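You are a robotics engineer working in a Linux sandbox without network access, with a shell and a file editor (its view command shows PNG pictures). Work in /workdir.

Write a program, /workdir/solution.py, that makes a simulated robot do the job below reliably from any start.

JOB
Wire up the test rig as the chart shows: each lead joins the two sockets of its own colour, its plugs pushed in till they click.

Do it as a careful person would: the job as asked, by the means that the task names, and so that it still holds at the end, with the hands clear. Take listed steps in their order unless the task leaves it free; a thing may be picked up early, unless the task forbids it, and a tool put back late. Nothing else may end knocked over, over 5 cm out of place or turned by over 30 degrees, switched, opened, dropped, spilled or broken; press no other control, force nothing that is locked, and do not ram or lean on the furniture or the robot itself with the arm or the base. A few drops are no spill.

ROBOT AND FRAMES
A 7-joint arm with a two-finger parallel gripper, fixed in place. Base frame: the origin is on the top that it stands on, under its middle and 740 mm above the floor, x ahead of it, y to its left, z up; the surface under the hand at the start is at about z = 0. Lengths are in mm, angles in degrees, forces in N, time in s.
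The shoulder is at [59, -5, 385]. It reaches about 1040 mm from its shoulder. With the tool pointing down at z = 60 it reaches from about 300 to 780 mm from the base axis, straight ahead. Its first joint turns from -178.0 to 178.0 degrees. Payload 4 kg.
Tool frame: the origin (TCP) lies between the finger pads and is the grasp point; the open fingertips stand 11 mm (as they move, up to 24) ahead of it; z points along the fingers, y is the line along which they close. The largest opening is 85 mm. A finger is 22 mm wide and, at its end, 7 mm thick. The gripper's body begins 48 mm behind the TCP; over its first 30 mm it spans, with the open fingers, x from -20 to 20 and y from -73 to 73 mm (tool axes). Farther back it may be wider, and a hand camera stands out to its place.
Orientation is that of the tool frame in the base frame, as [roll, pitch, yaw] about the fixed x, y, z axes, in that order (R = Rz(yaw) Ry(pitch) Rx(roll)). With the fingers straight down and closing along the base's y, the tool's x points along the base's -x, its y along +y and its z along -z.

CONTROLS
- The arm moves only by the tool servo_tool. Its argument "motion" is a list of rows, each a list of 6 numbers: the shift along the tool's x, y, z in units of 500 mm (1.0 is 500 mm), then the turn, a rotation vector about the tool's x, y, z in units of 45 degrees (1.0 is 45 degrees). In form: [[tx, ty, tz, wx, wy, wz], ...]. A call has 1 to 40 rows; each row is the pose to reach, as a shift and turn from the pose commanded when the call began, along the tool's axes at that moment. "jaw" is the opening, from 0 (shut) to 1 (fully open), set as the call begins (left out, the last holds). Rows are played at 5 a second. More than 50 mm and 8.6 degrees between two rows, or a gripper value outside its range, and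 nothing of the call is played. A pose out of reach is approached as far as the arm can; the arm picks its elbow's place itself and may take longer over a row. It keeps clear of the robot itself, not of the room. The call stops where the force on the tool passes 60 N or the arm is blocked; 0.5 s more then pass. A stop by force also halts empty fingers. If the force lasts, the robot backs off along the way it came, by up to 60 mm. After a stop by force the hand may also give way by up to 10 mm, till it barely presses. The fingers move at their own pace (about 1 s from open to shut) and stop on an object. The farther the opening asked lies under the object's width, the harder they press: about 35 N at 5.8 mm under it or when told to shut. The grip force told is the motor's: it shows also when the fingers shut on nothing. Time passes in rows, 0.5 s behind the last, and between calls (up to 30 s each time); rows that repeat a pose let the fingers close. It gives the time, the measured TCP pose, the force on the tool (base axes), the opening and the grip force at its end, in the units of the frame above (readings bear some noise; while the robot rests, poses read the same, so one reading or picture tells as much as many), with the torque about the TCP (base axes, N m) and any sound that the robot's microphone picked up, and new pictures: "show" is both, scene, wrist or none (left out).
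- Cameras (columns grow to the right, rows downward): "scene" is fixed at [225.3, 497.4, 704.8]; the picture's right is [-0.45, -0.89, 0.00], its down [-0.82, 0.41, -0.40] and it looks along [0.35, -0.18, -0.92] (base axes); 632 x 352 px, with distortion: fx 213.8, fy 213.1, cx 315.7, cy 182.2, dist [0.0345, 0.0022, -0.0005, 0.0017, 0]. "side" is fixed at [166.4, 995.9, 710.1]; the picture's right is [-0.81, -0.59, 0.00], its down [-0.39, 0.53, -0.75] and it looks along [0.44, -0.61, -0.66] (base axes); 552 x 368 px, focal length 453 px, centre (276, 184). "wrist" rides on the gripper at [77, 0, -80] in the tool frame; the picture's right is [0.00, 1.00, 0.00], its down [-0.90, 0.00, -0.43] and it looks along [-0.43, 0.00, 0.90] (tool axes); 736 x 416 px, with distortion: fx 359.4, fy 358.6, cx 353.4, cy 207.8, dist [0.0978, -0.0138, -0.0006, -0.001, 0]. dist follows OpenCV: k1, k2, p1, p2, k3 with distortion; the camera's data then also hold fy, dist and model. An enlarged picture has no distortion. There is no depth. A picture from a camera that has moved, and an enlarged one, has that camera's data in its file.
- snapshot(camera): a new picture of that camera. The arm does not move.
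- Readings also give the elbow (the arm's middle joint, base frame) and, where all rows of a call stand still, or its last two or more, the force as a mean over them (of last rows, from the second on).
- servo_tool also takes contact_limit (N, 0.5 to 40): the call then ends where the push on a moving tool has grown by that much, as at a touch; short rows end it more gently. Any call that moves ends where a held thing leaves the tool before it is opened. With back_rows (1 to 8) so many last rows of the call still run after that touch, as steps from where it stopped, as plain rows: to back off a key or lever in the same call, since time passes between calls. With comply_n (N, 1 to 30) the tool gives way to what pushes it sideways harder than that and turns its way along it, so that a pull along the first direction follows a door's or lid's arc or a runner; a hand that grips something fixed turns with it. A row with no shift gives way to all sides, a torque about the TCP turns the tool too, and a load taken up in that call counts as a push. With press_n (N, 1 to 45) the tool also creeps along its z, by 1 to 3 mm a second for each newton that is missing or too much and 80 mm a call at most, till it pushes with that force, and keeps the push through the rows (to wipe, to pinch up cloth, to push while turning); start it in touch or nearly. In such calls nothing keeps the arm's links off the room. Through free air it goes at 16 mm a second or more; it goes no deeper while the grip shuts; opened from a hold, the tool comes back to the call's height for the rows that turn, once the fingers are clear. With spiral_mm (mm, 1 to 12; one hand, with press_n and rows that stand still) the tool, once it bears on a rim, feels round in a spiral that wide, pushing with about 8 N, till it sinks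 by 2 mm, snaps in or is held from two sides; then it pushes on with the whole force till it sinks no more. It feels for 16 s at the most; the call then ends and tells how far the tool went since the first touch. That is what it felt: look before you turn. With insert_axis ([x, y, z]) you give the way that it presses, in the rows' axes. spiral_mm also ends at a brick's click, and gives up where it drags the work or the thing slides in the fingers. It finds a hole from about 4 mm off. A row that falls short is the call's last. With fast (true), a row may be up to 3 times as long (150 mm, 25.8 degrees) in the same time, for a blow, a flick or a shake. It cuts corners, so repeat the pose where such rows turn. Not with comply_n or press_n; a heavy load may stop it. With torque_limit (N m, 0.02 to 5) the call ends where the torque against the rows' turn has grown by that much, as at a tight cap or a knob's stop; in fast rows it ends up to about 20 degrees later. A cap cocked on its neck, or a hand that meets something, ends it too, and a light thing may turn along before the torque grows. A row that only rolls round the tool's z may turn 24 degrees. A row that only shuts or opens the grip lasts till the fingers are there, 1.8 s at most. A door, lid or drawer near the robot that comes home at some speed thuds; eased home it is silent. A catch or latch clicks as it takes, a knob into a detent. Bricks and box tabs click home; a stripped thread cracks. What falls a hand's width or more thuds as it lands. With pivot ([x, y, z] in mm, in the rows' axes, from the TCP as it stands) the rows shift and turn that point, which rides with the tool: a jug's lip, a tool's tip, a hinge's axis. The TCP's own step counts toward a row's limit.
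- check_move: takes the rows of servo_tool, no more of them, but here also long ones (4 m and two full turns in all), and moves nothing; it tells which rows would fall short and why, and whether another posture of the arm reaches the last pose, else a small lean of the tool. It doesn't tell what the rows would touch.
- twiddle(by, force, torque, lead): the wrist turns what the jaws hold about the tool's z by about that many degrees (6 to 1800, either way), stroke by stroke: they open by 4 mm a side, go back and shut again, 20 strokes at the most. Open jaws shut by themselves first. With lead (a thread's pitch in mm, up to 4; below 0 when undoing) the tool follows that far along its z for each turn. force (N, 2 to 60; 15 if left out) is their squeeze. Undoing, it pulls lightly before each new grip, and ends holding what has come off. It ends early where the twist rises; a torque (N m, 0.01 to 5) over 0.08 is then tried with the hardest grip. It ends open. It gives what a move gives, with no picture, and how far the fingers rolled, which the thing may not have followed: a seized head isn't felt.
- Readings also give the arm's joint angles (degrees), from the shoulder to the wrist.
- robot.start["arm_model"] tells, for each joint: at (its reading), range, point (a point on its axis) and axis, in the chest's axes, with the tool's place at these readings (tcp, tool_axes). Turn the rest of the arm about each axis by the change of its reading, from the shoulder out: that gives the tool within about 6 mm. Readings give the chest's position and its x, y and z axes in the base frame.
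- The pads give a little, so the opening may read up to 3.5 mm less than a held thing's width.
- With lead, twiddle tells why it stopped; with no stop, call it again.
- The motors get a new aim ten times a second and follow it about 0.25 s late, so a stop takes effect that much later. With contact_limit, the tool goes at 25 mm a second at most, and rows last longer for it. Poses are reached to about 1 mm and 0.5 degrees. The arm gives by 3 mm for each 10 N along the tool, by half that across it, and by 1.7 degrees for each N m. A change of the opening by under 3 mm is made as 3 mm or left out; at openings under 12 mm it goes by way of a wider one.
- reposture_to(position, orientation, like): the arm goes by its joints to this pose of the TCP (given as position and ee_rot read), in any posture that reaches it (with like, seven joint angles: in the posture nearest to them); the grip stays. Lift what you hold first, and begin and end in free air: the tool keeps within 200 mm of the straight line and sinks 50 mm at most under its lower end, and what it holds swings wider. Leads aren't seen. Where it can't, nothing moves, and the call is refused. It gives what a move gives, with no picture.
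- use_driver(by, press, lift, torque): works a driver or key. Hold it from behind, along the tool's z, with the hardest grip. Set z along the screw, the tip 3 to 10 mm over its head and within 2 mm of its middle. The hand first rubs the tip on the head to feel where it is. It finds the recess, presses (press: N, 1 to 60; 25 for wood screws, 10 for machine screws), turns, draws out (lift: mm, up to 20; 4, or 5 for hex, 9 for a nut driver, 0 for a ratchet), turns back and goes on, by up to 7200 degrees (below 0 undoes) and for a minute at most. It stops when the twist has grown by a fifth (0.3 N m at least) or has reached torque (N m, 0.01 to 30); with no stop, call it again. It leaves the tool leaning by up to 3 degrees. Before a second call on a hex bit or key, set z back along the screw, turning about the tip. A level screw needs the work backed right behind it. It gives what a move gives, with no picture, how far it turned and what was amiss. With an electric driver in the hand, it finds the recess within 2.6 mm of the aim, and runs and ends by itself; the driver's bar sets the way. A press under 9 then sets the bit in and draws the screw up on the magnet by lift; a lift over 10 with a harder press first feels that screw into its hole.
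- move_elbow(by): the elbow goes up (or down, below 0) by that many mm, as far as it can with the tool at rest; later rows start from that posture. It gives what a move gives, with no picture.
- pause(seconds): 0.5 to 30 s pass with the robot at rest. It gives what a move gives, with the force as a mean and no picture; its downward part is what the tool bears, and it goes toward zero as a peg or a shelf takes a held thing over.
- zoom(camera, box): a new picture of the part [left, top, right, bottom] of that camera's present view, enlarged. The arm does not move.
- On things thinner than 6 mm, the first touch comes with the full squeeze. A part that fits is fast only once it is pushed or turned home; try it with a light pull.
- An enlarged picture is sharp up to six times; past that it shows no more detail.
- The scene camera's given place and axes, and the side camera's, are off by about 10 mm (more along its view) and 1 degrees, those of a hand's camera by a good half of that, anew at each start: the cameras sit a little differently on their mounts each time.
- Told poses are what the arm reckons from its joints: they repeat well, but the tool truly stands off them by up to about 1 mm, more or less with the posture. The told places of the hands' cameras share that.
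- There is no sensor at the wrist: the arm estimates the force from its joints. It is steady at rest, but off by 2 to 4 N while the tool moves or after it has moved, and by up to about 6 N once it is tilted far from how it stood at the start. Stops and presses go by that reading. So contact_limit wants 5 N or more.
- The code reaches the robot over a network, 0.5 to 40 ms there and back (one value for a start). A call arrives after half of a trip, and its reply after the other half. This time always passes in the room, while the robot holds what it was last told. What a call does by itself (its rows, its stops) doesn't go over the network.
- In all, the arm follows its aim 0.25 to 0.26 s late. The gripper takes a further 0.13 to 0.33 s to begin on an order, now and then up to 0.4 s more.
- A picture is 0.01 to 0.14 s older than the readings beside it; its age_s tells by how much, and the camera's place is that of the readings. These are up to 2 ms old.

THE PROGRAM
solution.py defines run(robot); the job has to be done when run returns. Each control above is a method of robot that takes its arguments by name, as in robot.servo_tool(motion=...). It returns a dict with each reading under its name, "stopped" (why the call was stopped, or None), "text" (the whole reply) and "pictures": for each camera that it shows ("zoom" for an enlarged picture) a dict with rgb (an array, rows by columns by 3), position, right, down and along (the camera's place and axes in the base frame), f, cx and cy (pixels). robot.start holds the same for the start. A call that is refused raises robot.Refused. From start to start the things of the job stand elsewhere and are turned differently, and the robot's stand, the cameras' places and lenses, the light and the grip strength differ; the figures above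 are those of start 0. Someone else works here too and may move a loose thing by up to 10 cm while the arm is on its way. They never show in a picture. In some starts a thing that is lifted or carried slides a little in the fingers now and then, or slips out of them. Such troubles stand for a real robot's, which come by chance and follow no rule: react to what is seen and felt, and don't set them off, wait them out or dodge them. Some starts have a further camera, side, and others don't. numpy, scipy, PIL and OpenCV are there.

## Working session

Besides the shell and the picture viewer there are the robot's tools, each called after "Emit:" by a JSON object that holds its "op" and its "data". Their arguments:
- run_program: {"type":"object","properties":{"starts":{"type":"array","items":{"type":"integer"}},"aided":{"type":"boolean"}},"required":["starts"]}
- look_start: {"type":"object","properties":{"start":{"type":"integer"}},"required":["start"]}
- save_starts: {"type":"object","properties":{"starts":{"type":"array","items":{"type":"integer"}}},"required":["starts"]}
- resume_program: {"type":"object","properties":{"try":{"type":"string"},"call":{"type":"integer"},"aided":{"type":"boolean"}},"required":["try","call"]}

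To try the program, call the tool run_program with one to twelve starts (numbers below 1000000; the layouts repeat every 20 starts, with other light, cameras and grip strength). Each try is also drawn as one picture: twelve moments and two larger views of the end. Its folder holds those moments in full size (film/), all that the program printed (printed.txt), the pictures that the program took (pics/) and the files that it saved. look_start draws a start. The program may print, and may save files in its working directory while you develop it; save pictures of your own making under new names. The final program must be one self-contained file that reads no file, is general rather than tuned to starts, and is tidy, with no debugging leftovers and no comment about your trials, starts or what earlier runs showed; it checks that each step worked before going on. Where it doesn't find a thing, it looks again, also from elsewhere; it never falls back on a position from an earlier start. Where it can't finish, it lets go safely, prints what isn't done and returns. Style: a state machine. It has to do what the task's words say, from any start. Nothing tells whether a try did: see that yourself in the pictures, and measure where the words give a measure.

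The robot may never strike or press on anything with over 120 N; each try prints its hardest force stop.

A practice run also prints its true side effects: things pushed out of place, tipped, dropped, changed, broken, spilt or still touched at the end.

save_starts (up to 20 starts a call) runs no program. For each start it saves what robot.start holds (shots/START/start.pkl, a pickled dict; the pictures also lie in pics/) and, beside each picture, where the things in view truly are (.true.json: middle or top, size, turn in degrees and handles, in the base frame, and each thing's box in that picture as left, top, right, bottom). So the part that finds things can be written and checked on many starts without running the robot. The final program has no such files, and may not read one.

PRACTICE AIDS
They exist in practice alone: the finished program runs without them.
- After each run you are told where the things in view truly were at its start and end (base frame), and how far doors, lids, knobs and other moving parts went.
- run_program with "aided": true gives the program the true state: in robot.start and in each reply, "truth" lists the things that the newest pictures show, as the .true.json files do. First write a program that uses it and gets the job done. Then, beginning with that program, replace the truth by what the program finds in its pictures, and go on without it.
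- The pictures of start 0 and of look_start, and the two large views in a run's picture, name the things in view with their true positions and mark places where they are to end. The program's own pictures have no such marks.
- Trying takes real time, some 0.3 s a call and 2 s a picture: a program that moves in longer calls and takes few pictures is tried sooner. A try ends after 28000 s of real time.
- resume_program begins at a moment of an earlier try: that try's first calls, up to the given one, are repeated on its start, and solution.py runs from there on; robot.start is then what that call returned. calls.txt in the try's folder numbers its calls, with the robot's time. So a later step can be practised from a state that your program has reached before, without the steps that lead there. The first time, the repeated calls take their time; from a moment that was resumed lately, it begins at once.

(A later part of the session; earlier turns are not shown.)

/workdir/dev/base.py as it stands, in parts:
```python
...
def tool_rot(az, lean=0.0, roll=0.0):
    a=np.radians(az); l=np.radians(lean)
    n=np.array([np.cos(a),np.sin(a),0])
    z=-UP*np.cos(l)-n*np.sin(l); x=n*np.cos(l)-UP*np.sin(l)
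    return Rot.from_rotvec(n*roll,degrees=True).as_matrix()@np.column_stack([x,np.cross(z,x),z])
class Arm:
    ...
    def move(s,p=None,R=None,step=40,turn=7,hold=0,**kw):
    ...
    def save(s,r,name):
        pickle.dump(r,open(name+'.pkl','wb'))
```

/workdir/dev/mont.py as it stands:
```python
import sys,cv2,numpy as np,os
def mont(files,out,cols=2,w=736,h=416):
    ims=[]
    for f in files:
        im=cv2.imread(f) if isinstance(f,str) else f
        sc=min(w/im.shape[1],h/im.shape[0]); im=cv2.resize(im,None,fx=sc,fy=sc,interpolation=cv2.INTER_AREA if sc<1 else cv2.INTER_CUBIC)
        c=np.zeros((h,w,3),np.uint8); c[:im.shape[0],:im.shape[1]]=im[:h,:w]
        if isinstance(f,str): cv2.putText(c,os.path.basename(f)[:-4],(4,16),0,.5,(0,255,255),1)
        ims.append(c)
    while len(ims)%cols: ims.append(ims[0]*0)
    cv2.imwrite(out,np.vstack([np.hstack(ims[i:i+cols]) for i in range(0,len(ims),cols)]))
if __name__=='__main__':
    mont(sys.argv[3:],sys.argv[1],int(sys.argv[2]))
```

View /workdir/dev/a.png

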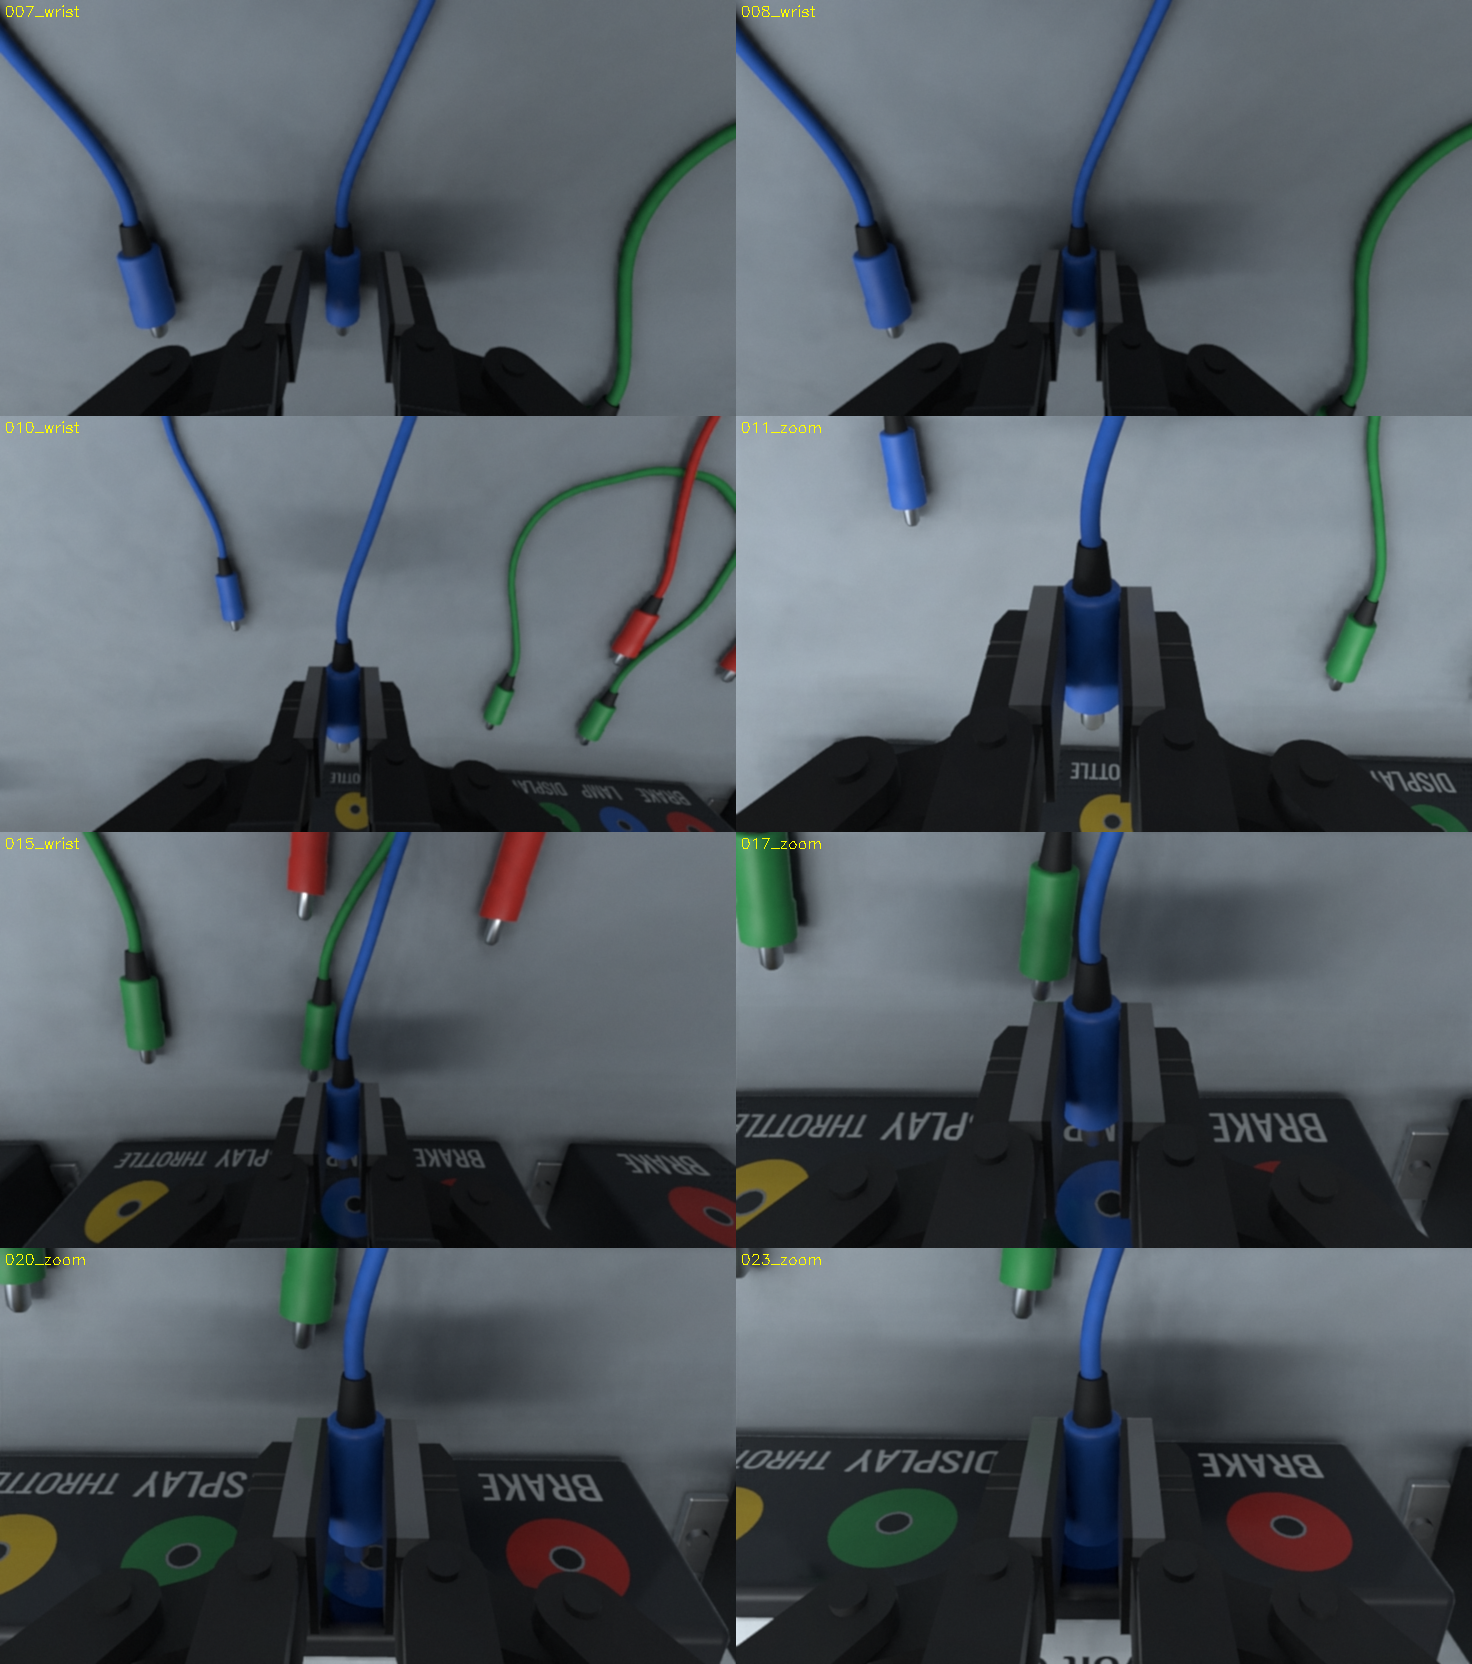

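View /workdir/dev/b.png

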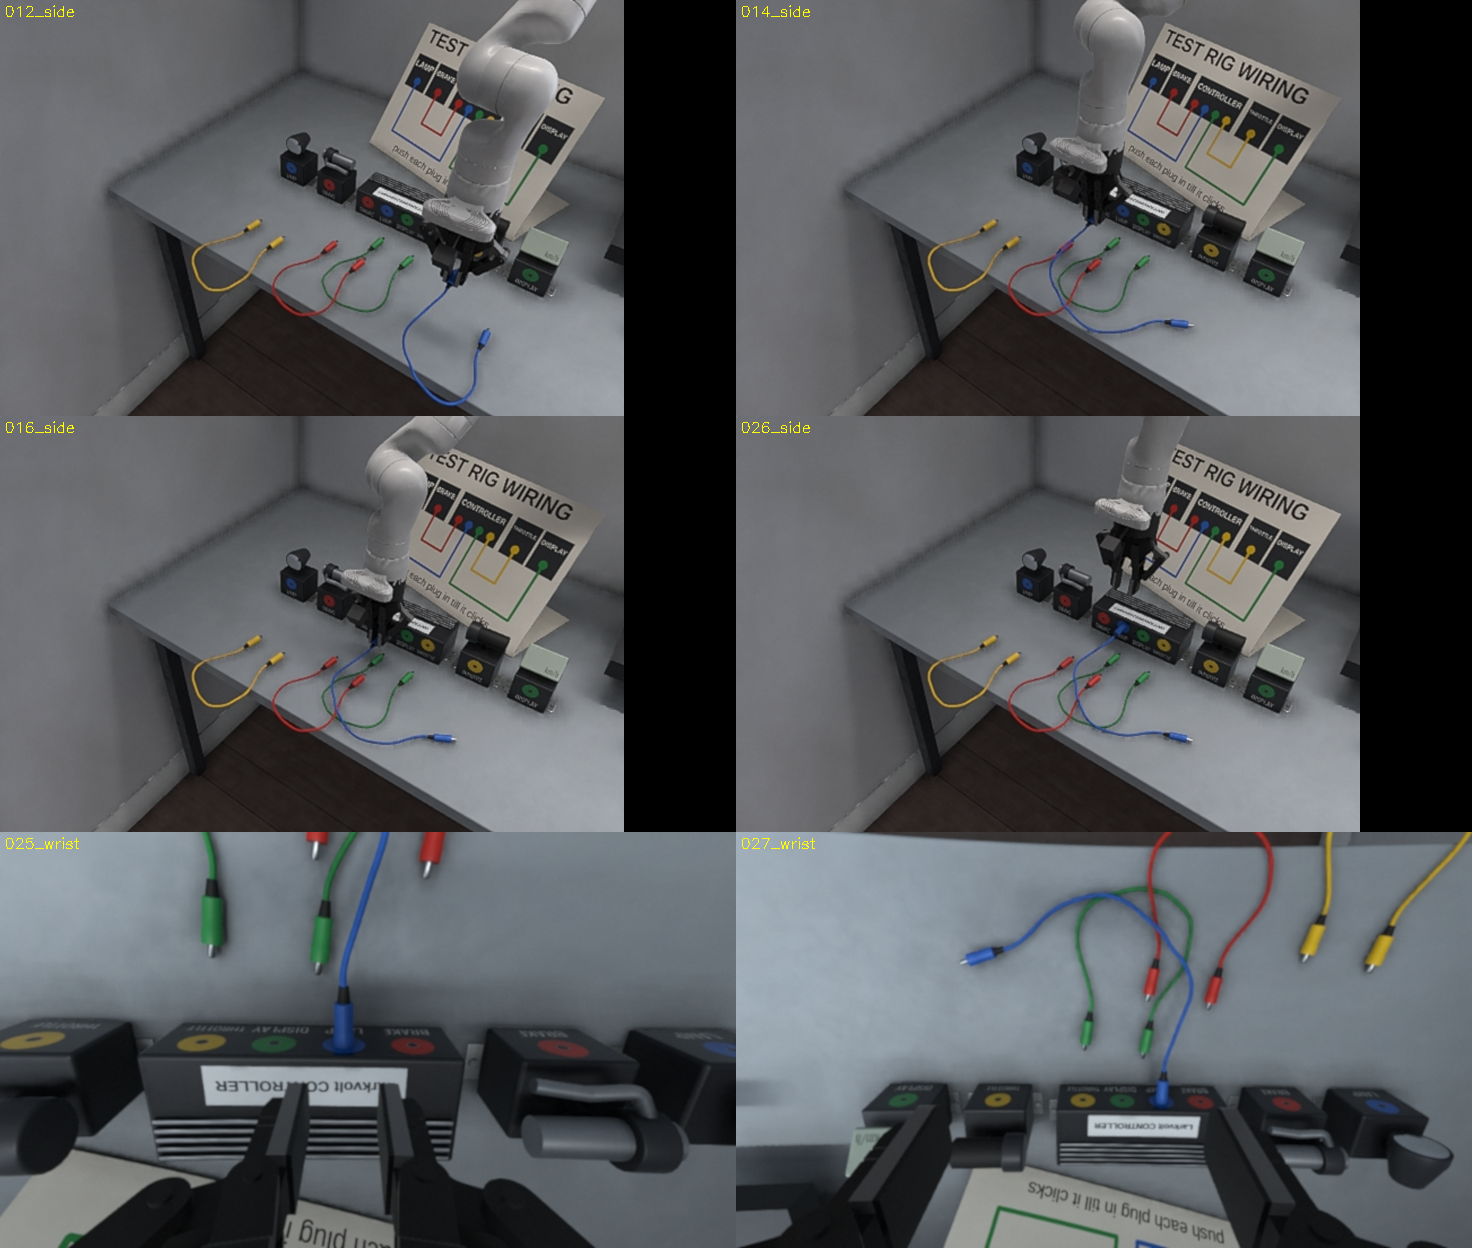

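```bash
cd /workdir; cat dev/base.py > solution.py; cat >> solution.py <<'EOF'
def run(robot):
    a=Arm(robot)
    a.move([a.p[0],a.p[1],380])
    a.move([470,430,300],tool_rot(90,10))
    k=0
    for p,az,lean,roll in [([470,430,300],90,10,0),([330,400,150],90,25,0),([360,380,150],135,20,0),([440,400,140],45,20,0),([560,380,150],135,25,0),([600,390,150],60,5,-10),([470,400,100],90,35,0)]:
        r=a.move(p,tool_rot(az,lean,roll),hold=1,show='wrist'); a.save(r,f'c{k}'); k+=1
    a.move([299,446,150],tool_rot(92))
    r=a.move([299,451,60],jaw=0.3,show='wrist'); a.save(r,'g0')
    r=robot.zoom(camera='wrist',box=[285,165,407,285]); a.save(r,'z0')
    r=a.move([299,451,26],step=10)
    r=a.move(jaw=0)
    r=a.move(a.cp+[0,0,40],show='wrist'); a.save(r,'g3')
    r=robot.zoom(camera='wrist',box=[283,215,405,345]); a.save(r,'z3')
    r=a.move([492,400,80],tool_rot(90))
    r=a.move([492,340,60.5],tool_rot(90),show='wrist'); a.save(r,'g4')
    r=robot.zoom(camera='wrist',box=[283,235,405,400]); a.save(r,'z4')
    for dx,dz,lean in [(0,0,0),(1.5,0,0),(2.5,0,0),(3.5,0,0),(0,1.5,0),(0,2.5,0),(0,-2.5,0),(0,0,6),(0,0,12)]:
        R=tool_rot(90,lean); tip=np.array([-29,0,19.5])
        p=np.array([492+dx,300,41+dz])-R@tip
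        a.move(p+[0,5,0],R)
        print('TEST',dx,dz,lean)
        r=a.move(p+[0,-14,0],R,step=1.5,contact_limit=6); print('   depth',np.round(p-a.p,1),r.get('heard'))
        if (dx,dz,lean)==(0,0,0):
            r=robot.zoom(camera='wrist',box=[283,235,405,400]); a.save(r,'z5')
        a.move(p+[0,5,0],R,step=5)
    R=tool_rot(90); p=np.array([492,300,41])-R@tip
    a.move(p+[0,5,0],R)
    for d in np.arange(2,16,1.):
        r=a.move(p+[0,-d,0],R,hold=2); print('   push',d,np.round(p-a.p,1),r.get('mean force'),r.get('heard'))
    r=robot.zoom(camera='side',box=[300,120,440,240]); a.save(r,'s0')
    for d in np.arange(10,2,-1.):
        r=a.move(p+[0,-d,0],R,hold=2); print('   pull',d,np.round(p-a.p,1),r.get('mean force'),r.get('heard'))
    r=a.move(jaw=0.3)
    r=a.move(a.cp+[0,0,100],show='wrist')
EOF
```

```text
(no output)
```

Emit:
{"op": "run_program", "data": {"starts": [0], "aided": true}}

```text
start 0: the program ran to its end; ended at 95 s after 73 calls; force stops 0; side effects: none; picture: runs/004_start0/film.png
truly, at the start (base frame, mm): blue lead middle [262.0, 544.0, 1.0]; blue plug middle [299.0, 446.0, 6.0], turned -178.0 degrees; blue plug middle [231.0, 443.0, 6.0], turned -178.0 degrees; red lead middle [523.0, 522.0, 3.0]; red plug middle [544.0, 420.0, 6.0], turned 172.0 degrees; red plug middle [476.0, 428.0, 6.0], turned 172.0 degrees; yellow lead middle [684.0, 564.0, -2.0]; yellow plug middle [702.0, 461.0, 6.0], turned 171.0 degrees; yellow plug middle [634.0, 471.0, 6.0], turned 171.0 degrees; green lead middle [455.0, 463.0, 3.0]; green plug middle [476.0, 360.0, 6.0], turned 172.0 degrees; green plug middle [408.0, 369.0, 6.0], turned 172.0 degrees; wiring chart middle [442.0, 40.0, 133.0], turned 162.0 degrees
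truly, at the end (base frame, mm): blue lead middle [427.0, 450.0, 13.0]; blue plug middle [491.0, 319.0, 39.0], turned -176.0 degrees; blue plug middle [269.0, 441.0, 6.0], turned 102.0 degrees; red lead middle [523.0, 522.0, 3.0]; red plug middle [544.0, 420.0, 6.0], turned 172.0 degrees; red plug middle [476.0, 428.0, 6.0], turned 172.0 degrees; yellow lead middle [684.0, 564.0, -2.0]; yellow plug middle [702.0, 461.0, 6.0], turned 171.0 degrees; yellow plug middle [634.0, 471.0, 6.0], turned 171.0 degrees; green lead middle [455.0, 463.0, 3.0]; green plug middle [476.0, 360.0, 6.0], turned 172.0 degrees; green plug middle [408.0, 369.0, 6.0], turned 172.0 degrees; wiring chart middle [442.0, 40.0, 133.0], turned 162.0 degrees
.5] err [ 0.2  7.5 -0.4] [ 0.7 -0.1  0.3] None [25.6, 58.0, -18.9, 86.6, 24.9, 39.1, 34.8] [1.4, 12.5, -3.6] 12.4 35.0 81.2 None
   push 13.0 [-0.2  5.5  0.4] [1.47, 12.43, -3.64] None
move [492.  315.   60.5] err [ 0.1  8.1 -0.3] [ 0.8 -0.1  0.4] None [25.5, 57.9, -18.9, 86.8, 24.9, 38.9, 34.8] [2.2, 13.9, -4.1] 12.4 35.2 82.3 None
   push 14.0 [-0.1  5.9  0.3] [2.15, 13.87, -4.04] None
move [492.  314.   60.5] err [ 0.1  9.  -0.3] [ 0.8 -0.1  0.4] None [25.5, 57.9, -18.9, 86.9, 24.9, 38.8, 34.8] [2.3, 14.2, -4.2] 12.4 34.7 83.4 None
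   push 15.0 [-0.1  6.   0.3] [2.33, 14.2, -4.24] None
move [492.  319.   60.5] err [ 0.2  4.2 -0.5] [0.3 0.  0.2] None [25.8, 58.0, -18.7, 86.3, 24.9, 39.6, 34.6] [1.5, 9.1, -2.6] 12.4 34.8 84.6 None
   pull 10.0 [-0.2  5.8  0.5] [1.54, 9.17, -2.69] None
move [492.  320.   60.5] err [ 0.3  3.2 -0.6] [0.2 0.1 0.2] None [25.9, 58.1, -18.7, 86.2, 24.8, 39.8, 34.6] [1.1, 8.2, -3.5] 12.4 35.0 85.7 None
   pull 9.0 [-0.3  5.8  0.6] [1.13, 8.28, -3.53] None
move [492.  321.   60.5] err [ 0.3  2.2 -0.6] [0.2 0.  0.2] None [25.9, 58.1, -18.7, 86.2, 24.9, 39.7, 34.5] [2.1, 7.8, -3.7] 12.4 35.1 86.8 None
   pull 8.0 [-0.3  5.8  0.6] [2.17, 7.77, -3.62] None
move [492.  322.   60.5] err [ 0.3  1.3 -0.6] [0.1 0.1 0.1] None [26.0, 58.1, -18.6, 86.0, 24.8, 39.9, 34.5] [1.6, 6.7, -3.2] 12.4 34.9 87.9 None
   pull 7.0 [-0.3  5.7  0.6] [1.54, 6.77, -3.23] None
move [492.  323.   60.5] err [ 0.3  0.3 -0.7] [-0.1  0.1  0.1] None [26.1, 58.2, -18.5, 85.9, 24.8, 40.1, 34.4] [1.9, 5.4, -2.9] 12.4 34.3 89.1 None
   pull 6.0 [-0.3  5.7  0.7] [1.88, 5.36, -2.9] None
move [492.  324.   60.5] err [ 0.4 -0.6 -0.8] [-0.3  0.1 -0. ] None [26.2, 58.2, -18.5, 85.7, 24.8, 40.4, 34.3] [0.9, 3.5, -2.3] 12.4 34.8 90.2 None
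   pull 5.0 [-0.4  5.6  0.8] [0.98, 3.78, -2.23] None
move [492.  325.   60.5] err [ 0.4 -1.  -0.9] [-0.4  0.1 -0. ] None [26.4, 58.3, -18.4, 85.6, 24.8, 40.5, 34.2] [1.6, 0.4, -2.2] 12.4 34.9 91.3 None
   pull 4.0 [-0.4  5.   0.9] [1.39, 0.67, -2.05] None
move [492.  326.   60.5] err [ 0.1 -1.6 -0.6] [-0.4  0.1 -0. ] None [26.5, 58.3, -18.4, 85.5, 24.8, 40.6, 34.2] [1.5, 0.1, -2.1] 12.4 35.0 92.4 None
   pull 3.0 [-0.1  4.6  0.6] [1.56, 0.1, -2.07] None
move [492.  326.   60.5] err [0.  0.  0.2] [-0.4  0.1 -0. ] None [26.6, 58.2, -18.4, 85.4, 24.8, 40.8, 34.1] [0.4, 1.7, -0.2] 26.0 0.1 93.8 None
move [492.  326.  160.5] err [ 0.  -0.4  0. ] [-0.3  0.  -0. ] None [24.6, 48.8, -22.1, 83.9, 21.4, 51.8, 36.7] [1.3, 0.5, -0.1] 26.0 0.1 94.9 None
```

```bash
cd /workdir; grep -E "TEST|depth|push|pull" runs/004_start0/printed.txt | cut -c1-200;  ls runs/004_start0/pics/*.png | xargs -n1 basename | tr '\n' ' '
```

```text
TEST 0 0 0
   depth [-0.3  2.8  0.9] None
TEST 1.5 0 0
   depth [1.3 2.  0.7] None
TEST 2.5 0 0
   depth [-1.1  0.8 -1.3] None
TEST 3.5 0 0
   depth [2.6 1.2 0.7] None
TEST 0 1.5 0
   depth [-2.   1.  -1.1] None
TEST 0 2.5 0
   depth [0.3 1.4 1.1] None
TEST 0 -2.5 0
   depth [ 0.   3.7 -1.8] None
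TEST 0 0 6
   depth [-0.2  3.1  0.6] None
TEST 0 0 12
   depth [-0.4  3.   0.5] None
   push 2.0 [-0.3  1.2  0.6] [0.79, 4.42, -2.17] None
   push 3.0 [-0.2  1.8  0.5] [1.35, 5.54, -2.73] None
   push 4.0 [-0.1  2.1  0.5] [1.53, 6.11, -2.94] None
   push 5.0 [-0.1  2.6  0.6] [2.3, 7.21, -3.54] None
   push 6.0 [-0.2  3.1  0.6] [1.2, 7.78, -3.52] None
   push 7.0 [-0.2  3.7  0.3] [1.89, 8.66, -3.98] None
   push 8.0 [-0.2  3.7  0.3] [1.97, 9.24, -4.12] None
   push 9.0 [-0.2  3.8  0.2] [2.62, 10.19, -4.64] None
   push 10.0 [-0.2  5.   0.3] [1.79, 9.92, -3.04] None
   push 11.0 [-0.2  5.3  0.2] [2.26, 11.0, -4.78] None
   push 12.0 [-0.2  5.3  0.2] [1.82, 11.09, -3.29] None
   push 13.0 [-0.2  5.5  0.4] [1.47, 12.43, -3.64] None
   push 14.0 [-0.1  5.9  0.3] [2.15, 13.87, -4.04] None
   push 15.0 [-0.1  6.   0.3] [2.33, 14.2, -4.24] None
   pull 10.0 [-0.2  5.8  0.5] [1.54, 9.17, -2.69] None
   pull 9.0 [-0.3  5.8  0.6] [1.13, 8.28, -3.53] None
   pull 8.0 [-0.3  5.8  0.6] [2.17, 7.77, -3.62] None
   pull 7.0 [-0.3  5.7  0.6] [1.54, 6.77, -3.23] None
   pull 6.0 [-0.3  5.7  0.7] [1.88, 5.36, -2.9] None
   pull 5.0 [-0.4  5.6  0.8] [0.98, 3.78, -2.23] None
   pull 4.0 [-0.4  5.   0.9] [1.39, 0.67, -2.05] None
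   pull 3.0 [-0.1  4.6  0.6] [1.56, 0.1, -2.07] None
000_scene.png 000_side.png 000_wrist.png 003_wrist.png 005_wrist.png 006_wrist.png 007_wrist.png 009_wrist.png 010_wrist.png 012_wrist.png 014_wrist.png 016_zoom.png 019_wrist.png 020_zoom.png 023_wrist.png 024_zoom.png 027_zoom.png 077_zoom.png 089_wrist.png 
```

```bash
cd /workdir; P=runs/004_start0/pics; python3 -c "
import cv2,numpy as np
for n in ['016','020','024','027','077']:
    print(cv2.imread('$P/'+n+'_zoom.png').shape, open('$P/'+n+'_zoom.json').read())
def g(n):
    im=cv2.imread('$P/'+n+'_zoom.png'); im=(255*(im/255.)**0.6).astype(np.uint8); return im
import sys; sys.path.insert(0,'dev')
from mont import mont
mont([g(n) for n in ['016','020','024','027','077']]+['$P/089_wrist.png'],'dev/a.png',2)
"; grep -E "^move" runs/004_start0/printed.txt | sed -n 12,30p | cut -c1-300
```

```text
(416, 736, 3) {"position": [297.0, 528.0, 139.1], "right": [0.9995, 0.0311, -0.0053], "down": [0.0303, -0.9027, 0.4293], "along": [0.0086, -0.4292, -0.9032], "f": 1247.4, "cx": 393.3, "cy": 148.5, "age_s": 0.028}
(416, 736, 3) {"position": [296.7, 527.8, 145.5], "right": [0.9995, 0.031, -0.0051], "down": [0.0302, -0.9027, 0.4293], "along": [0.0087, -0.4292, -0.9032], "f": 1163.5, "cx": 398.1, "cy": -23.5, "age_s": 0.024}
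(416, 736, 3) {"position": [491.9, 416.4, 139.3], "right": [1.0, -0.004, -0.0012], "down": [-0.0032, -0.9029, 0.43], "along": [-0.0028, -0.43, -0.9029], "f": 929.9, "cx": 391.9, "cy": -70.4, "age_s": 0.044}
(416, 736, 3) {"position": [491.8, 402.1, 139.6], "right": [1.0, 0.0003, 0.0015], "down": [-0.0003, -0.9068, 0.4215], "along": [0.0015, -0.4215, -0.9068], "f": 929.9, "cx": 391.9, "cy": -70.4, "age_s": 0.028}
(368, 552, 3) {"position": [166.4, 995.9, 710.1], "right": [-0.8096, -0.587, 0.0], "down": [-0.3863, 0.5327, -0.753], "along": [0.442, -0.6096, -0.658], "f": 1390.1, "cx": -12.3, "cy": 196.3, "age_s": 0.112}
move [299. 451.  26.] err [ 0.2  0.  -0.3] [-0.   0.3 -0.2] None [52.7, 59.4, -15.0, 92.1, 24.3, 32.0, 10.3] [-0.2, 0.5, -1.2] 25.2 0.1 25.9 None
move [299. 451.  26.] err [ 0.2  0.  -0.3] [-0.   0.3 -0.2] None [52.7, 59.4, -14.9, 92.1, 24.3, 31.9, 10.3] [-0.2, 0.5, -1.3] 12.4 35.0 27.2 None
move [299. 451.  66.] err [-0.3  0.2  0.1] [-0.   0.3 -0.2] None [51.7, 54.9, -16.7, 92.6, 23.1, 36.1, 11.2] [0.1, 1.9, -1.0] 12.4 34.8 28.0 None
move [492. 400.  80.] err [ 0.3 -0.4 -0.3] [-0.   0.1  0.2] None [32.6, 60.8, -20.0, 73.8, 23.1, 49.4, 32.1] [-0.1, 1.4, -0.3] 12.4 34.9 29.9 None
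move [492.  340.   60.5] err [-0.3 -0.3 -0.6] [-0.1  0.1 -0.2] None [27.6, 59.0, -18.8, 83.7, 24.7, 41.6, 33.2] [-0.1, 0.2, -0.7] 12.4 34.7 30.9 None
move [492.  334.   60.5] err [-0.2  0.   0. ] [ 0.   0.1 -0.2] None [26.9, 58.7, -18.9, 84.5, 24.8, 41.1, 33.5] [-0.3, 0.3, -0.3] 12.4 35.0 31.7 None
move [492.  315.   60.5] err [ 0.3 11.2 -0.9] [ 0.5 -0.1 -0. ] stopped in row 9: the force on the tool changed by as much as was asked; the commanded pose now lies on the row's line, as far along as the tool got [25.9, 58.2, -18.9, 86.1, 25.1, 39.6, 34.1] [-0.4, 1.1, -0.3] 12.4 34.7 34.1 None
move [492.  334.   60.5] err [-0.7  0.   0.4] [-0.6  0.  -0. ] None [27.5, 58.6, -18.5, 84.3, 25.0, 41.6, 33.3] [-0.1, -0.1, -1.0] 12.4 34.7 35.0 None
move [493.5 334.   60.5] err [-0.6  0.1  0.1] [-0.6 -0.   0.1] None [27.4, 58.8, -18.6, 83.9, 25.0, 41.8, 33.5] [-0.1, 0.0, -0.3] 12.4 34.8 35.8 None
move [493.5 315.   60.5] err [-1.3 12.  -0.7] [-0.1 -0.   0.1] stopped in row 9: the force on the tool changed by as much as was asked; the commanded pose now lies on the row's line, as far along as the tool got [26.4, 58.4, -18.8, 85.4, 25.1, 40.5, 34.0] [-0.5, 2.5, -2.1] 12.4 34.7 38.0 None
move [493.5 334.   60.5] err [1.5 0.8 1.6] [-0.6  0.2  0.2] None [27.2, 59.0, -18.9, 83.2, 24.8, 42.5, 34.0] [-0.5, 1.2, -1.9] 12.4 34.6 38.9 None
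move [494.5 334.   60.5] err [1.5 0.  1.4] [-0.6  0.2  0.2] None [27.0, 59.0, -18.9, 83.2, 24.8, 42.6, 34.2] [-0.5, 1.4, -1.7] 12.4 34.5 39.6 None
move [494.5 315.   60.5] err [ 1.1 13.2  1.3] [-0.2  0.2  0.1] stopped in row 8: the force on the tool changed by as much as was asked; the commanded pose now lies on the row's line, as far along as the tool got [26.2, 58.6, -19.0, 84.4, 24.9, 41.5, 34.5] [-0.6, 3.1, -1.9] 12.4 34.3 41.8 None
move [494.5 334.   60.5] err [ 0.2 -0.3  0.5] [-0.3  0.2 -0.4] None [27.0, 58.9, -18.8, 83.7, 24.6, 41.8, 33.7] [-0.7, 1.4, -1.4] 12.4 35.0 42.7 None
move [495.5 334.   60.5] err [-0.9 -0.5  0.5] [-0.3  0.2 -0.4] None [26.9, 58.9, -18.8, 83.7, 24.6, 41.8, 33.7] [-0.7, 1.4, -1.3] 12.4 34.7 43.5 None
move [495.5 315.   60.5] err [-2.6 12.8 -0.7] [-0.3  0.4 -0.5] stopped in row 9: the force on the tool changed by as much as was asked; the commanded pose now lies on the row's line, as far along as the tool got [26.4, 58.7, -18.8, 84.7, 24.7, 41.2, 33.8] [-2.9, 1.6, 0.6] 12.4 34.9 45.8 None
move [495.5 334.   60.5] err [ 2.3 -0.3  0.9] [ 0.  -0.3  0.5] None [26.7, 58.8, -18.9, 83.9, 25.1, 41.3, 34.4] [-0.1, -0.2, -0.7] 12.4 34.6 46.7 None
move [492. 334.  62.] err [ 2.6 -0.8  0.8] [ 0.  -0.4  0.4] None [26.9, 58.3, -18.8, 84.7, 25.1, 40.8, 34.0] [-0.1, -0.1, -0.3] 12.4 34.9 47.5 None
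move [492. 315.  62.] err [ 2.  13.   1.1] [ 0.4 -0.4  0.6] stopped in row 8: the force on the tool changed by as much as was asked; the commanded pose now lies on the row's line, as far along as the tool got [26.1, 57.9, -18.9, 85.8, 25.2, 39.9, 34.4] [0.5, 1.3, -0.3] 12.4 34.6 49.5 None
```

View /workdir/dev/a.png

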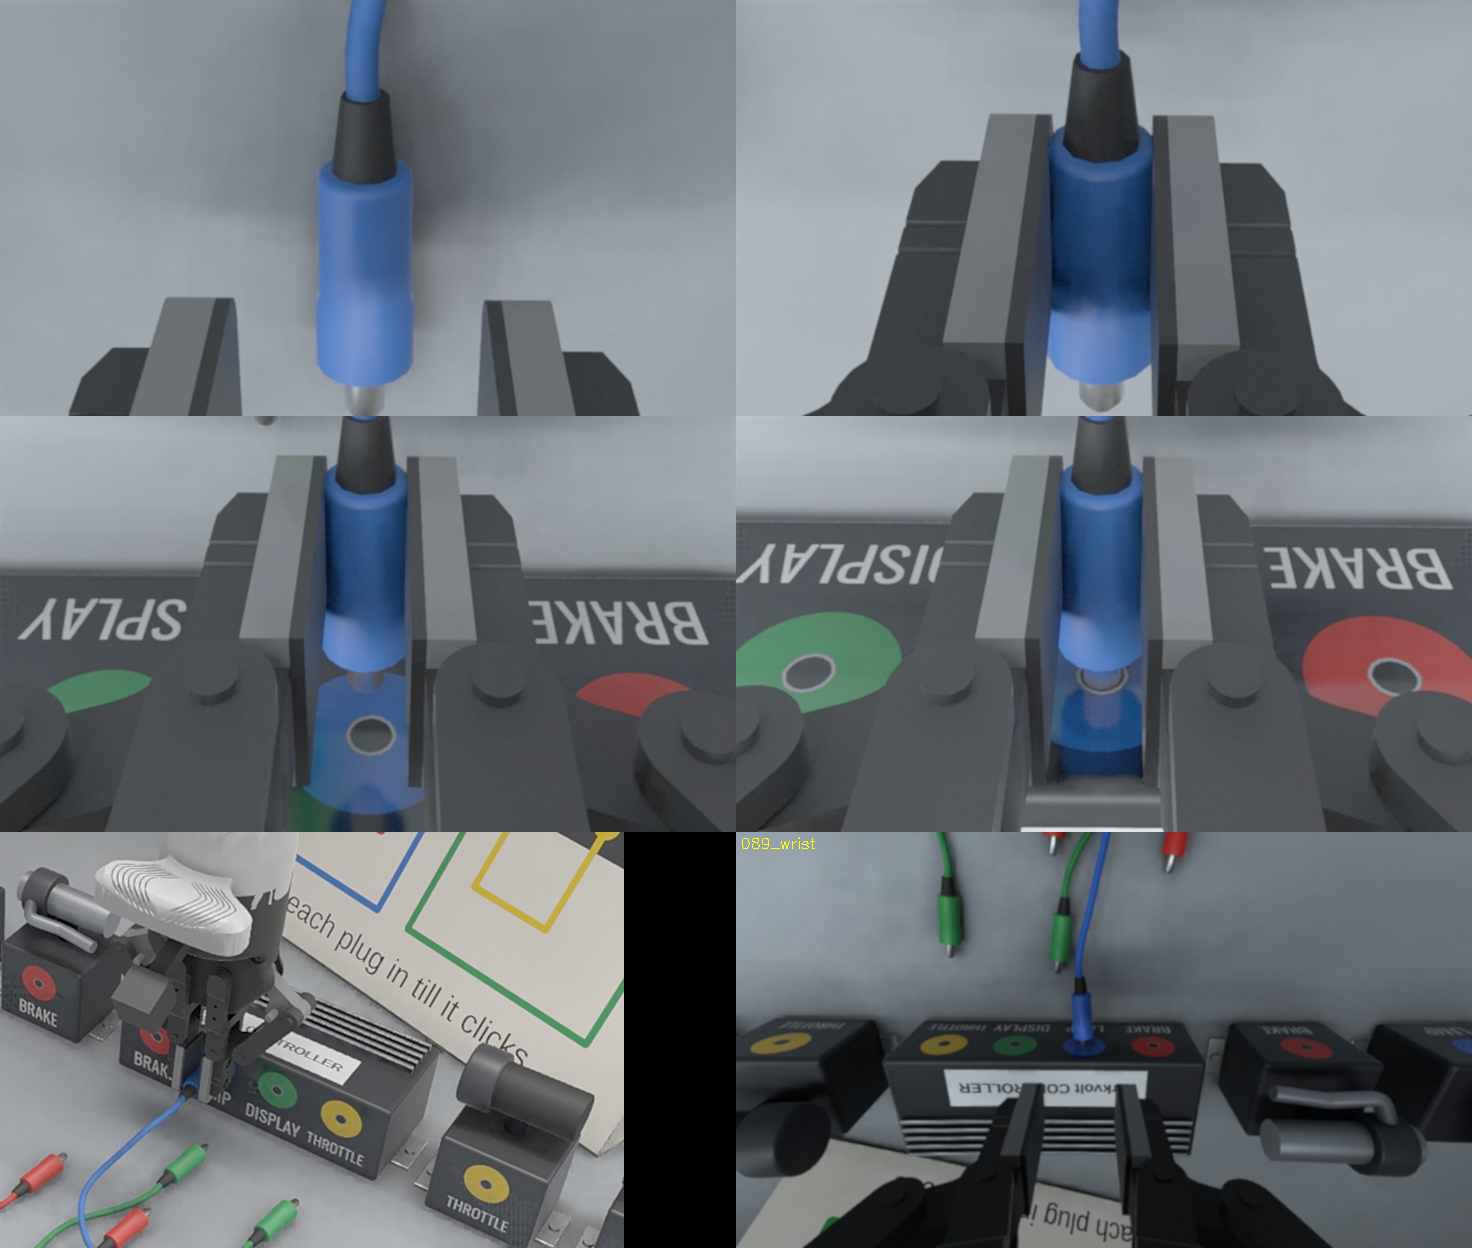

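```bash
cd /workdir; cat > dev/t2.py <<'EOF'
import sys; sys.path.insert(0,'dev')
from base import *
from scipy.optimize import least_squares
D='runs/004_start0/'
def undist(p,uv):
    K=np.array([[p['f'],0,p['cx']],[0,p.get('fy',p['f']),p['cy']],[0,0,1]])
    return cv2.undistortPoints(np.array(uv,float).reshape(-1,1,2),K,np.array(p.get('dist',np.zeros(5)),float)).reshape(-1,2)
HUE={'red':(172,8),'yellow':(16,34),'green':(55,88),'blue':(100,122)}
obs=[]
X0=[205,305,399,443,488,532,627,727]
for n in range(7):
    r=pickle.load(open(D+f'c{n}.pkl','rb')); p=r['pictures']['wrist']
    hsv=cv2.cvtColor(p['rgb'],cv2.COLOR_RGB2HSV)
    for c,(a,b) in HUE.items():
        h=hsv[...,0]; m=((h>=a)&(h<=b) if a<b else (h>=a)|(h<=b))&(hsv[...,1]>110)&(hsv[...,2]>45)
        cs,_=cv2.findContours(m.astype(np.uint8),cv2.RETR_EXTERNAL,cv2.CHAIN_APPROX_NONE)
        for k in cs:
            if len(k)<20: continue
            e=cv2.fitEllipse(k); A=cv2.contourArea(k)
            if abs(A/(np.pi*e[1][0]*e[1][1]/4)-1)<0.02 and A>60:
                u=undist(p,k[:,0]); d=u[:,:1]*p['right']+u[:,1:]*p['down']+p['along']
                Q=p['position']+d*((300-p['position'][1])/d[:,1])[:,None]
                e2=cv2.fitEllipse(Q[:,[0,2]].astype(np.float32)); q=np.array([e2[0][0],300,e2[0][1]])
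                if abs(q[2]-41)>25 or abs(e2[1][1]-28)>6: continue
                i=np.argmin(abs(np.array(X0)-q[0])); C=np.column_stack([p['right'],p['down'],p['along']]); w=C.T@(q-p['position'])
                obs.append((p,i,w[:2]/w[2])); print(n,c,np.round(q,1),np.round(e2[1],1))
def res(x):
    P=x[6:].reshape(-1,3); o=[]
    for p,i,u in obs:
        C=np.column_stack([p['right'],p['down'],p['along']])
        c=Rot.from_rotvec(x[3:6],degrees=True).as_matrix().T@(C.T@(P[i]-p['position'])-x[:3])
        o+=list((c[:2]/c[2]-u)*360)
    return np.r_[o,x[:3]/10,x[3:6]/1]
x0=np.r_[np.zeros(6),np.array([[x,295,33] for x in X0]).ravel()]
s=least_squares(res,x0,loss='soft_l1'); print(np.round(s.x[:6],2)); print(np.round(s.x[6:].reshape(-1,3),1)); print(np.round(s.fun,1))
print(np.round(np.sqrt(np.diag(np.linalg.inv(s.jac.T@s.jac)))*.5,2))
EOF
python3 dev/t2.py; P=runs/004_start0/pics; python3 dev/mont.py dev/a.png 2 $P/00[5679]_wrist.png $P/01[02]_wrist.png
cat dev/base.py > solution.py; cat >> solution.py <<'EOF'
def run(robot):
    a=Arm(robot)
    a.move([a.p[0],a.p[1],380])
    a.move([299,446,250],tool_rot(92))
    tip=np.array([-29,0,19.5])
    for (x,y,az),sx,mode in [((299,451,92),492,0),((476,365,82),448,1),((544,425,82),536,2),((634,476,81),404,3)]:
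        Rg=tool_rot(az,0,-8 if x>600 else 0)
        a.move([x,y,90],Rg,jaw=0.3)
        a.move(np.array([x,y,6.5])-Rg@[0,0,19.5 if x<600 else 18],step=10)
        a.move(jaw=0)
        a.move(a.cp+[0,0,45])
        R=tool_rot(90); p=np.array([sx,300,41])-R@tip
        a.move(p+[0,40,0],R); a.move(p+[0,3,0],R,hold=1)
        print('TEST',mode)
        if mode==0: r=a.move(hold=15,press_n=25,insert_axis=[-1,0,0])
        if mode==1: r=a.move(p+[0,-45,0],step=2,contact_limit=25)
        if mode==2:
            for d in range(8,40,3):
                r=a.move(p+[0,-d,0],R,hold=2); print('   push',d,np.round(p-a.p,1),r.get('mean force'),r.get('heard'))
                if r.get('heard'): break
        if mode==3: r=a.move(hold=2,press_n=25,spiral_mm=3,insert_axis=[-1,0,0])
        print('   depth',np.round(p-a.p,1),r['ee_rot'],r.get('heard'),r.get('mean force'),r['contact_force'],r['stopped'])
        r=robot.zoom(camera='wrist',box=[283,235,405,400]); a.save(r,f'z{mode}')
        q=a.p.copy()
        for d in (0,3,6):
            r=a.move(q+[0,d,0],hold=2); print('   pull',d,np.round(p-a.p,1),r.get('mean force'),r.get('heard'))
        a.move(q)
        a.move(jaw=0.3)
        a.move(a.cp+[0,10,100],show='wrist')
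    a.move([450,440,300],jaw=1,show='wrist')
EOF
```

```text
0 red [624.7 300.   34.1] [26.1 27.6]
0 red [531.1 300.   32.6] [26.4 26.9]
0 yellow [398.7 300.   29.9] [26.8 28.9]
0 yellow [303.2 300.   28.3] [26.7 28.5]
0 green [443.1 300.   30.7] [25.5 26.2]
0 blue [723.2 300.   36. ] [27.6 31.3]
0 blue [487.2 300.   31.6] [28.4 32. ]
1 red [527.3 300.   38. ] [26.2 26.9]
1 yellow [398.6 300.   36.4] [27.  27.9]
1 yellow [306.  300.   35.3] [27.3 27.7]
1 green [441.7 300.   37. ] [26.5 26.7]
1 green [206.6 300.   34.2] [26.5 26.9]
1 blue [484.6 300.   37.5] [27.6 28.6]
2 red [524.7 300.   39.1] [24.1 25.1]
2 yellow [398.8 300.   38.5] [26.3 26.8]
2 yellow [307.8 300.   38.1] [26.6 27.5]
2 green [440.9 300.   38.8] [24.9 25.8]
2 blue [483.  300.   38.7] [26.9 28.8]
3 red [531.  300.   35.6] [26.9 27.2]
3 yellow [303.  300.   30.4] [27.  28.6]
3 yellow [398.6 300.   32.6] [27.3 28.4]
3 green [443.  300.   33.7] [26.6 27.2]
3 blue [487.1 300.   34.5] [27.7 28.4]
4 red [623.8 300.   38.9] [25.8 26.6]
4 red [533.2 300.   38.6] [26.3 27.1]
4 blue [719.  300.   39.2] [27.1 29.6]
4 blue [490.5 300.   38.3] [27.  28.2]
5 red [532.2 300.   30.4] [27.4 28.3]
5 red [626.9 300.   32.1] [27.5 28.1]
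5 green [443.9 300.   29.2] [23.7 27.3]
5 blue [487.5 300.   29.3] [28.4 30.5]
5 blue [726.8 300.   33.8] [28.2 29.2]
6 red [621.3 300.   37.8] [26.3 26.9]
6 red [530.1 300.   36.8] [26.3 26.5]
6 yellow [400.8 300.   35.3] [26.9 27.5]
6 yellow [308.1 300.   34.6] [26.5 27.2]
6 green [444.  300.   35.9] [26.2 26.4]
6 blue [487.2 300.   36.3] [27.  27.5]
[ 3.2   0.04 -5.89 -0.79  0.24 -0.52]
[[212.6 304.1  43.4]
 [310.1 299.5  40.1]
 [404.1 299.6  40.2]
 [448.2 299.3  40.2]
 [492.1 299.7  40.3]
 [536.  299.6  40.5]
 [630.  299.5  40.5]
 [730.  299.5  40.6]]
[-0.   0.   0.2 -0.1  0.2  0.   0.3  0.   0.2  0.2 -0.1 -0.1  0.2 -0.1
 -0.2  0.1 -0.   0.   0.1  0.  -0.2  0.1  0.   0.  -0.  -0.   0.  -0.1
 -0.1 -0.2 -0.1 -0.1 -0.2 -0.2  0.  -0.1 -0.1 -0.1 -0.1  0.1 -0.1 -0.1
  0.1 -0.1 -0.1 -0.1 -0.1 -0.  -0.   0.   0.  -0.  -0.1  0.  -0.   0.
 -0.   0.  -0.6  0.   0.1  0.1  0.1  0.   0.1 -0.1  0.2  0.2  0.1  0.2
 -0.1 -0.   0.5  0.1  0.1  0.1  0.3  0.  -0.6 -0.8  0.2 -0.5]
[0.33 0.78 0.48 0.08 0.07 0.04  nan  nan  nan 0.26 0.33 0.78 0.24 0.34
 0.75 0.24 0.3  0.75 0.2  0.28 0.76 0.21 0.29 0.78 0.38 0.43 0.89 0.7
 0.67 1.17]/workdir/dev/t2.py:36: RuntimeWarning: invalid value encountered in sqrt
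  print(np.round(np.sqrt(np.diag(np.linalg.inv(s.jac.T@s.jac)))*.5,2))
```

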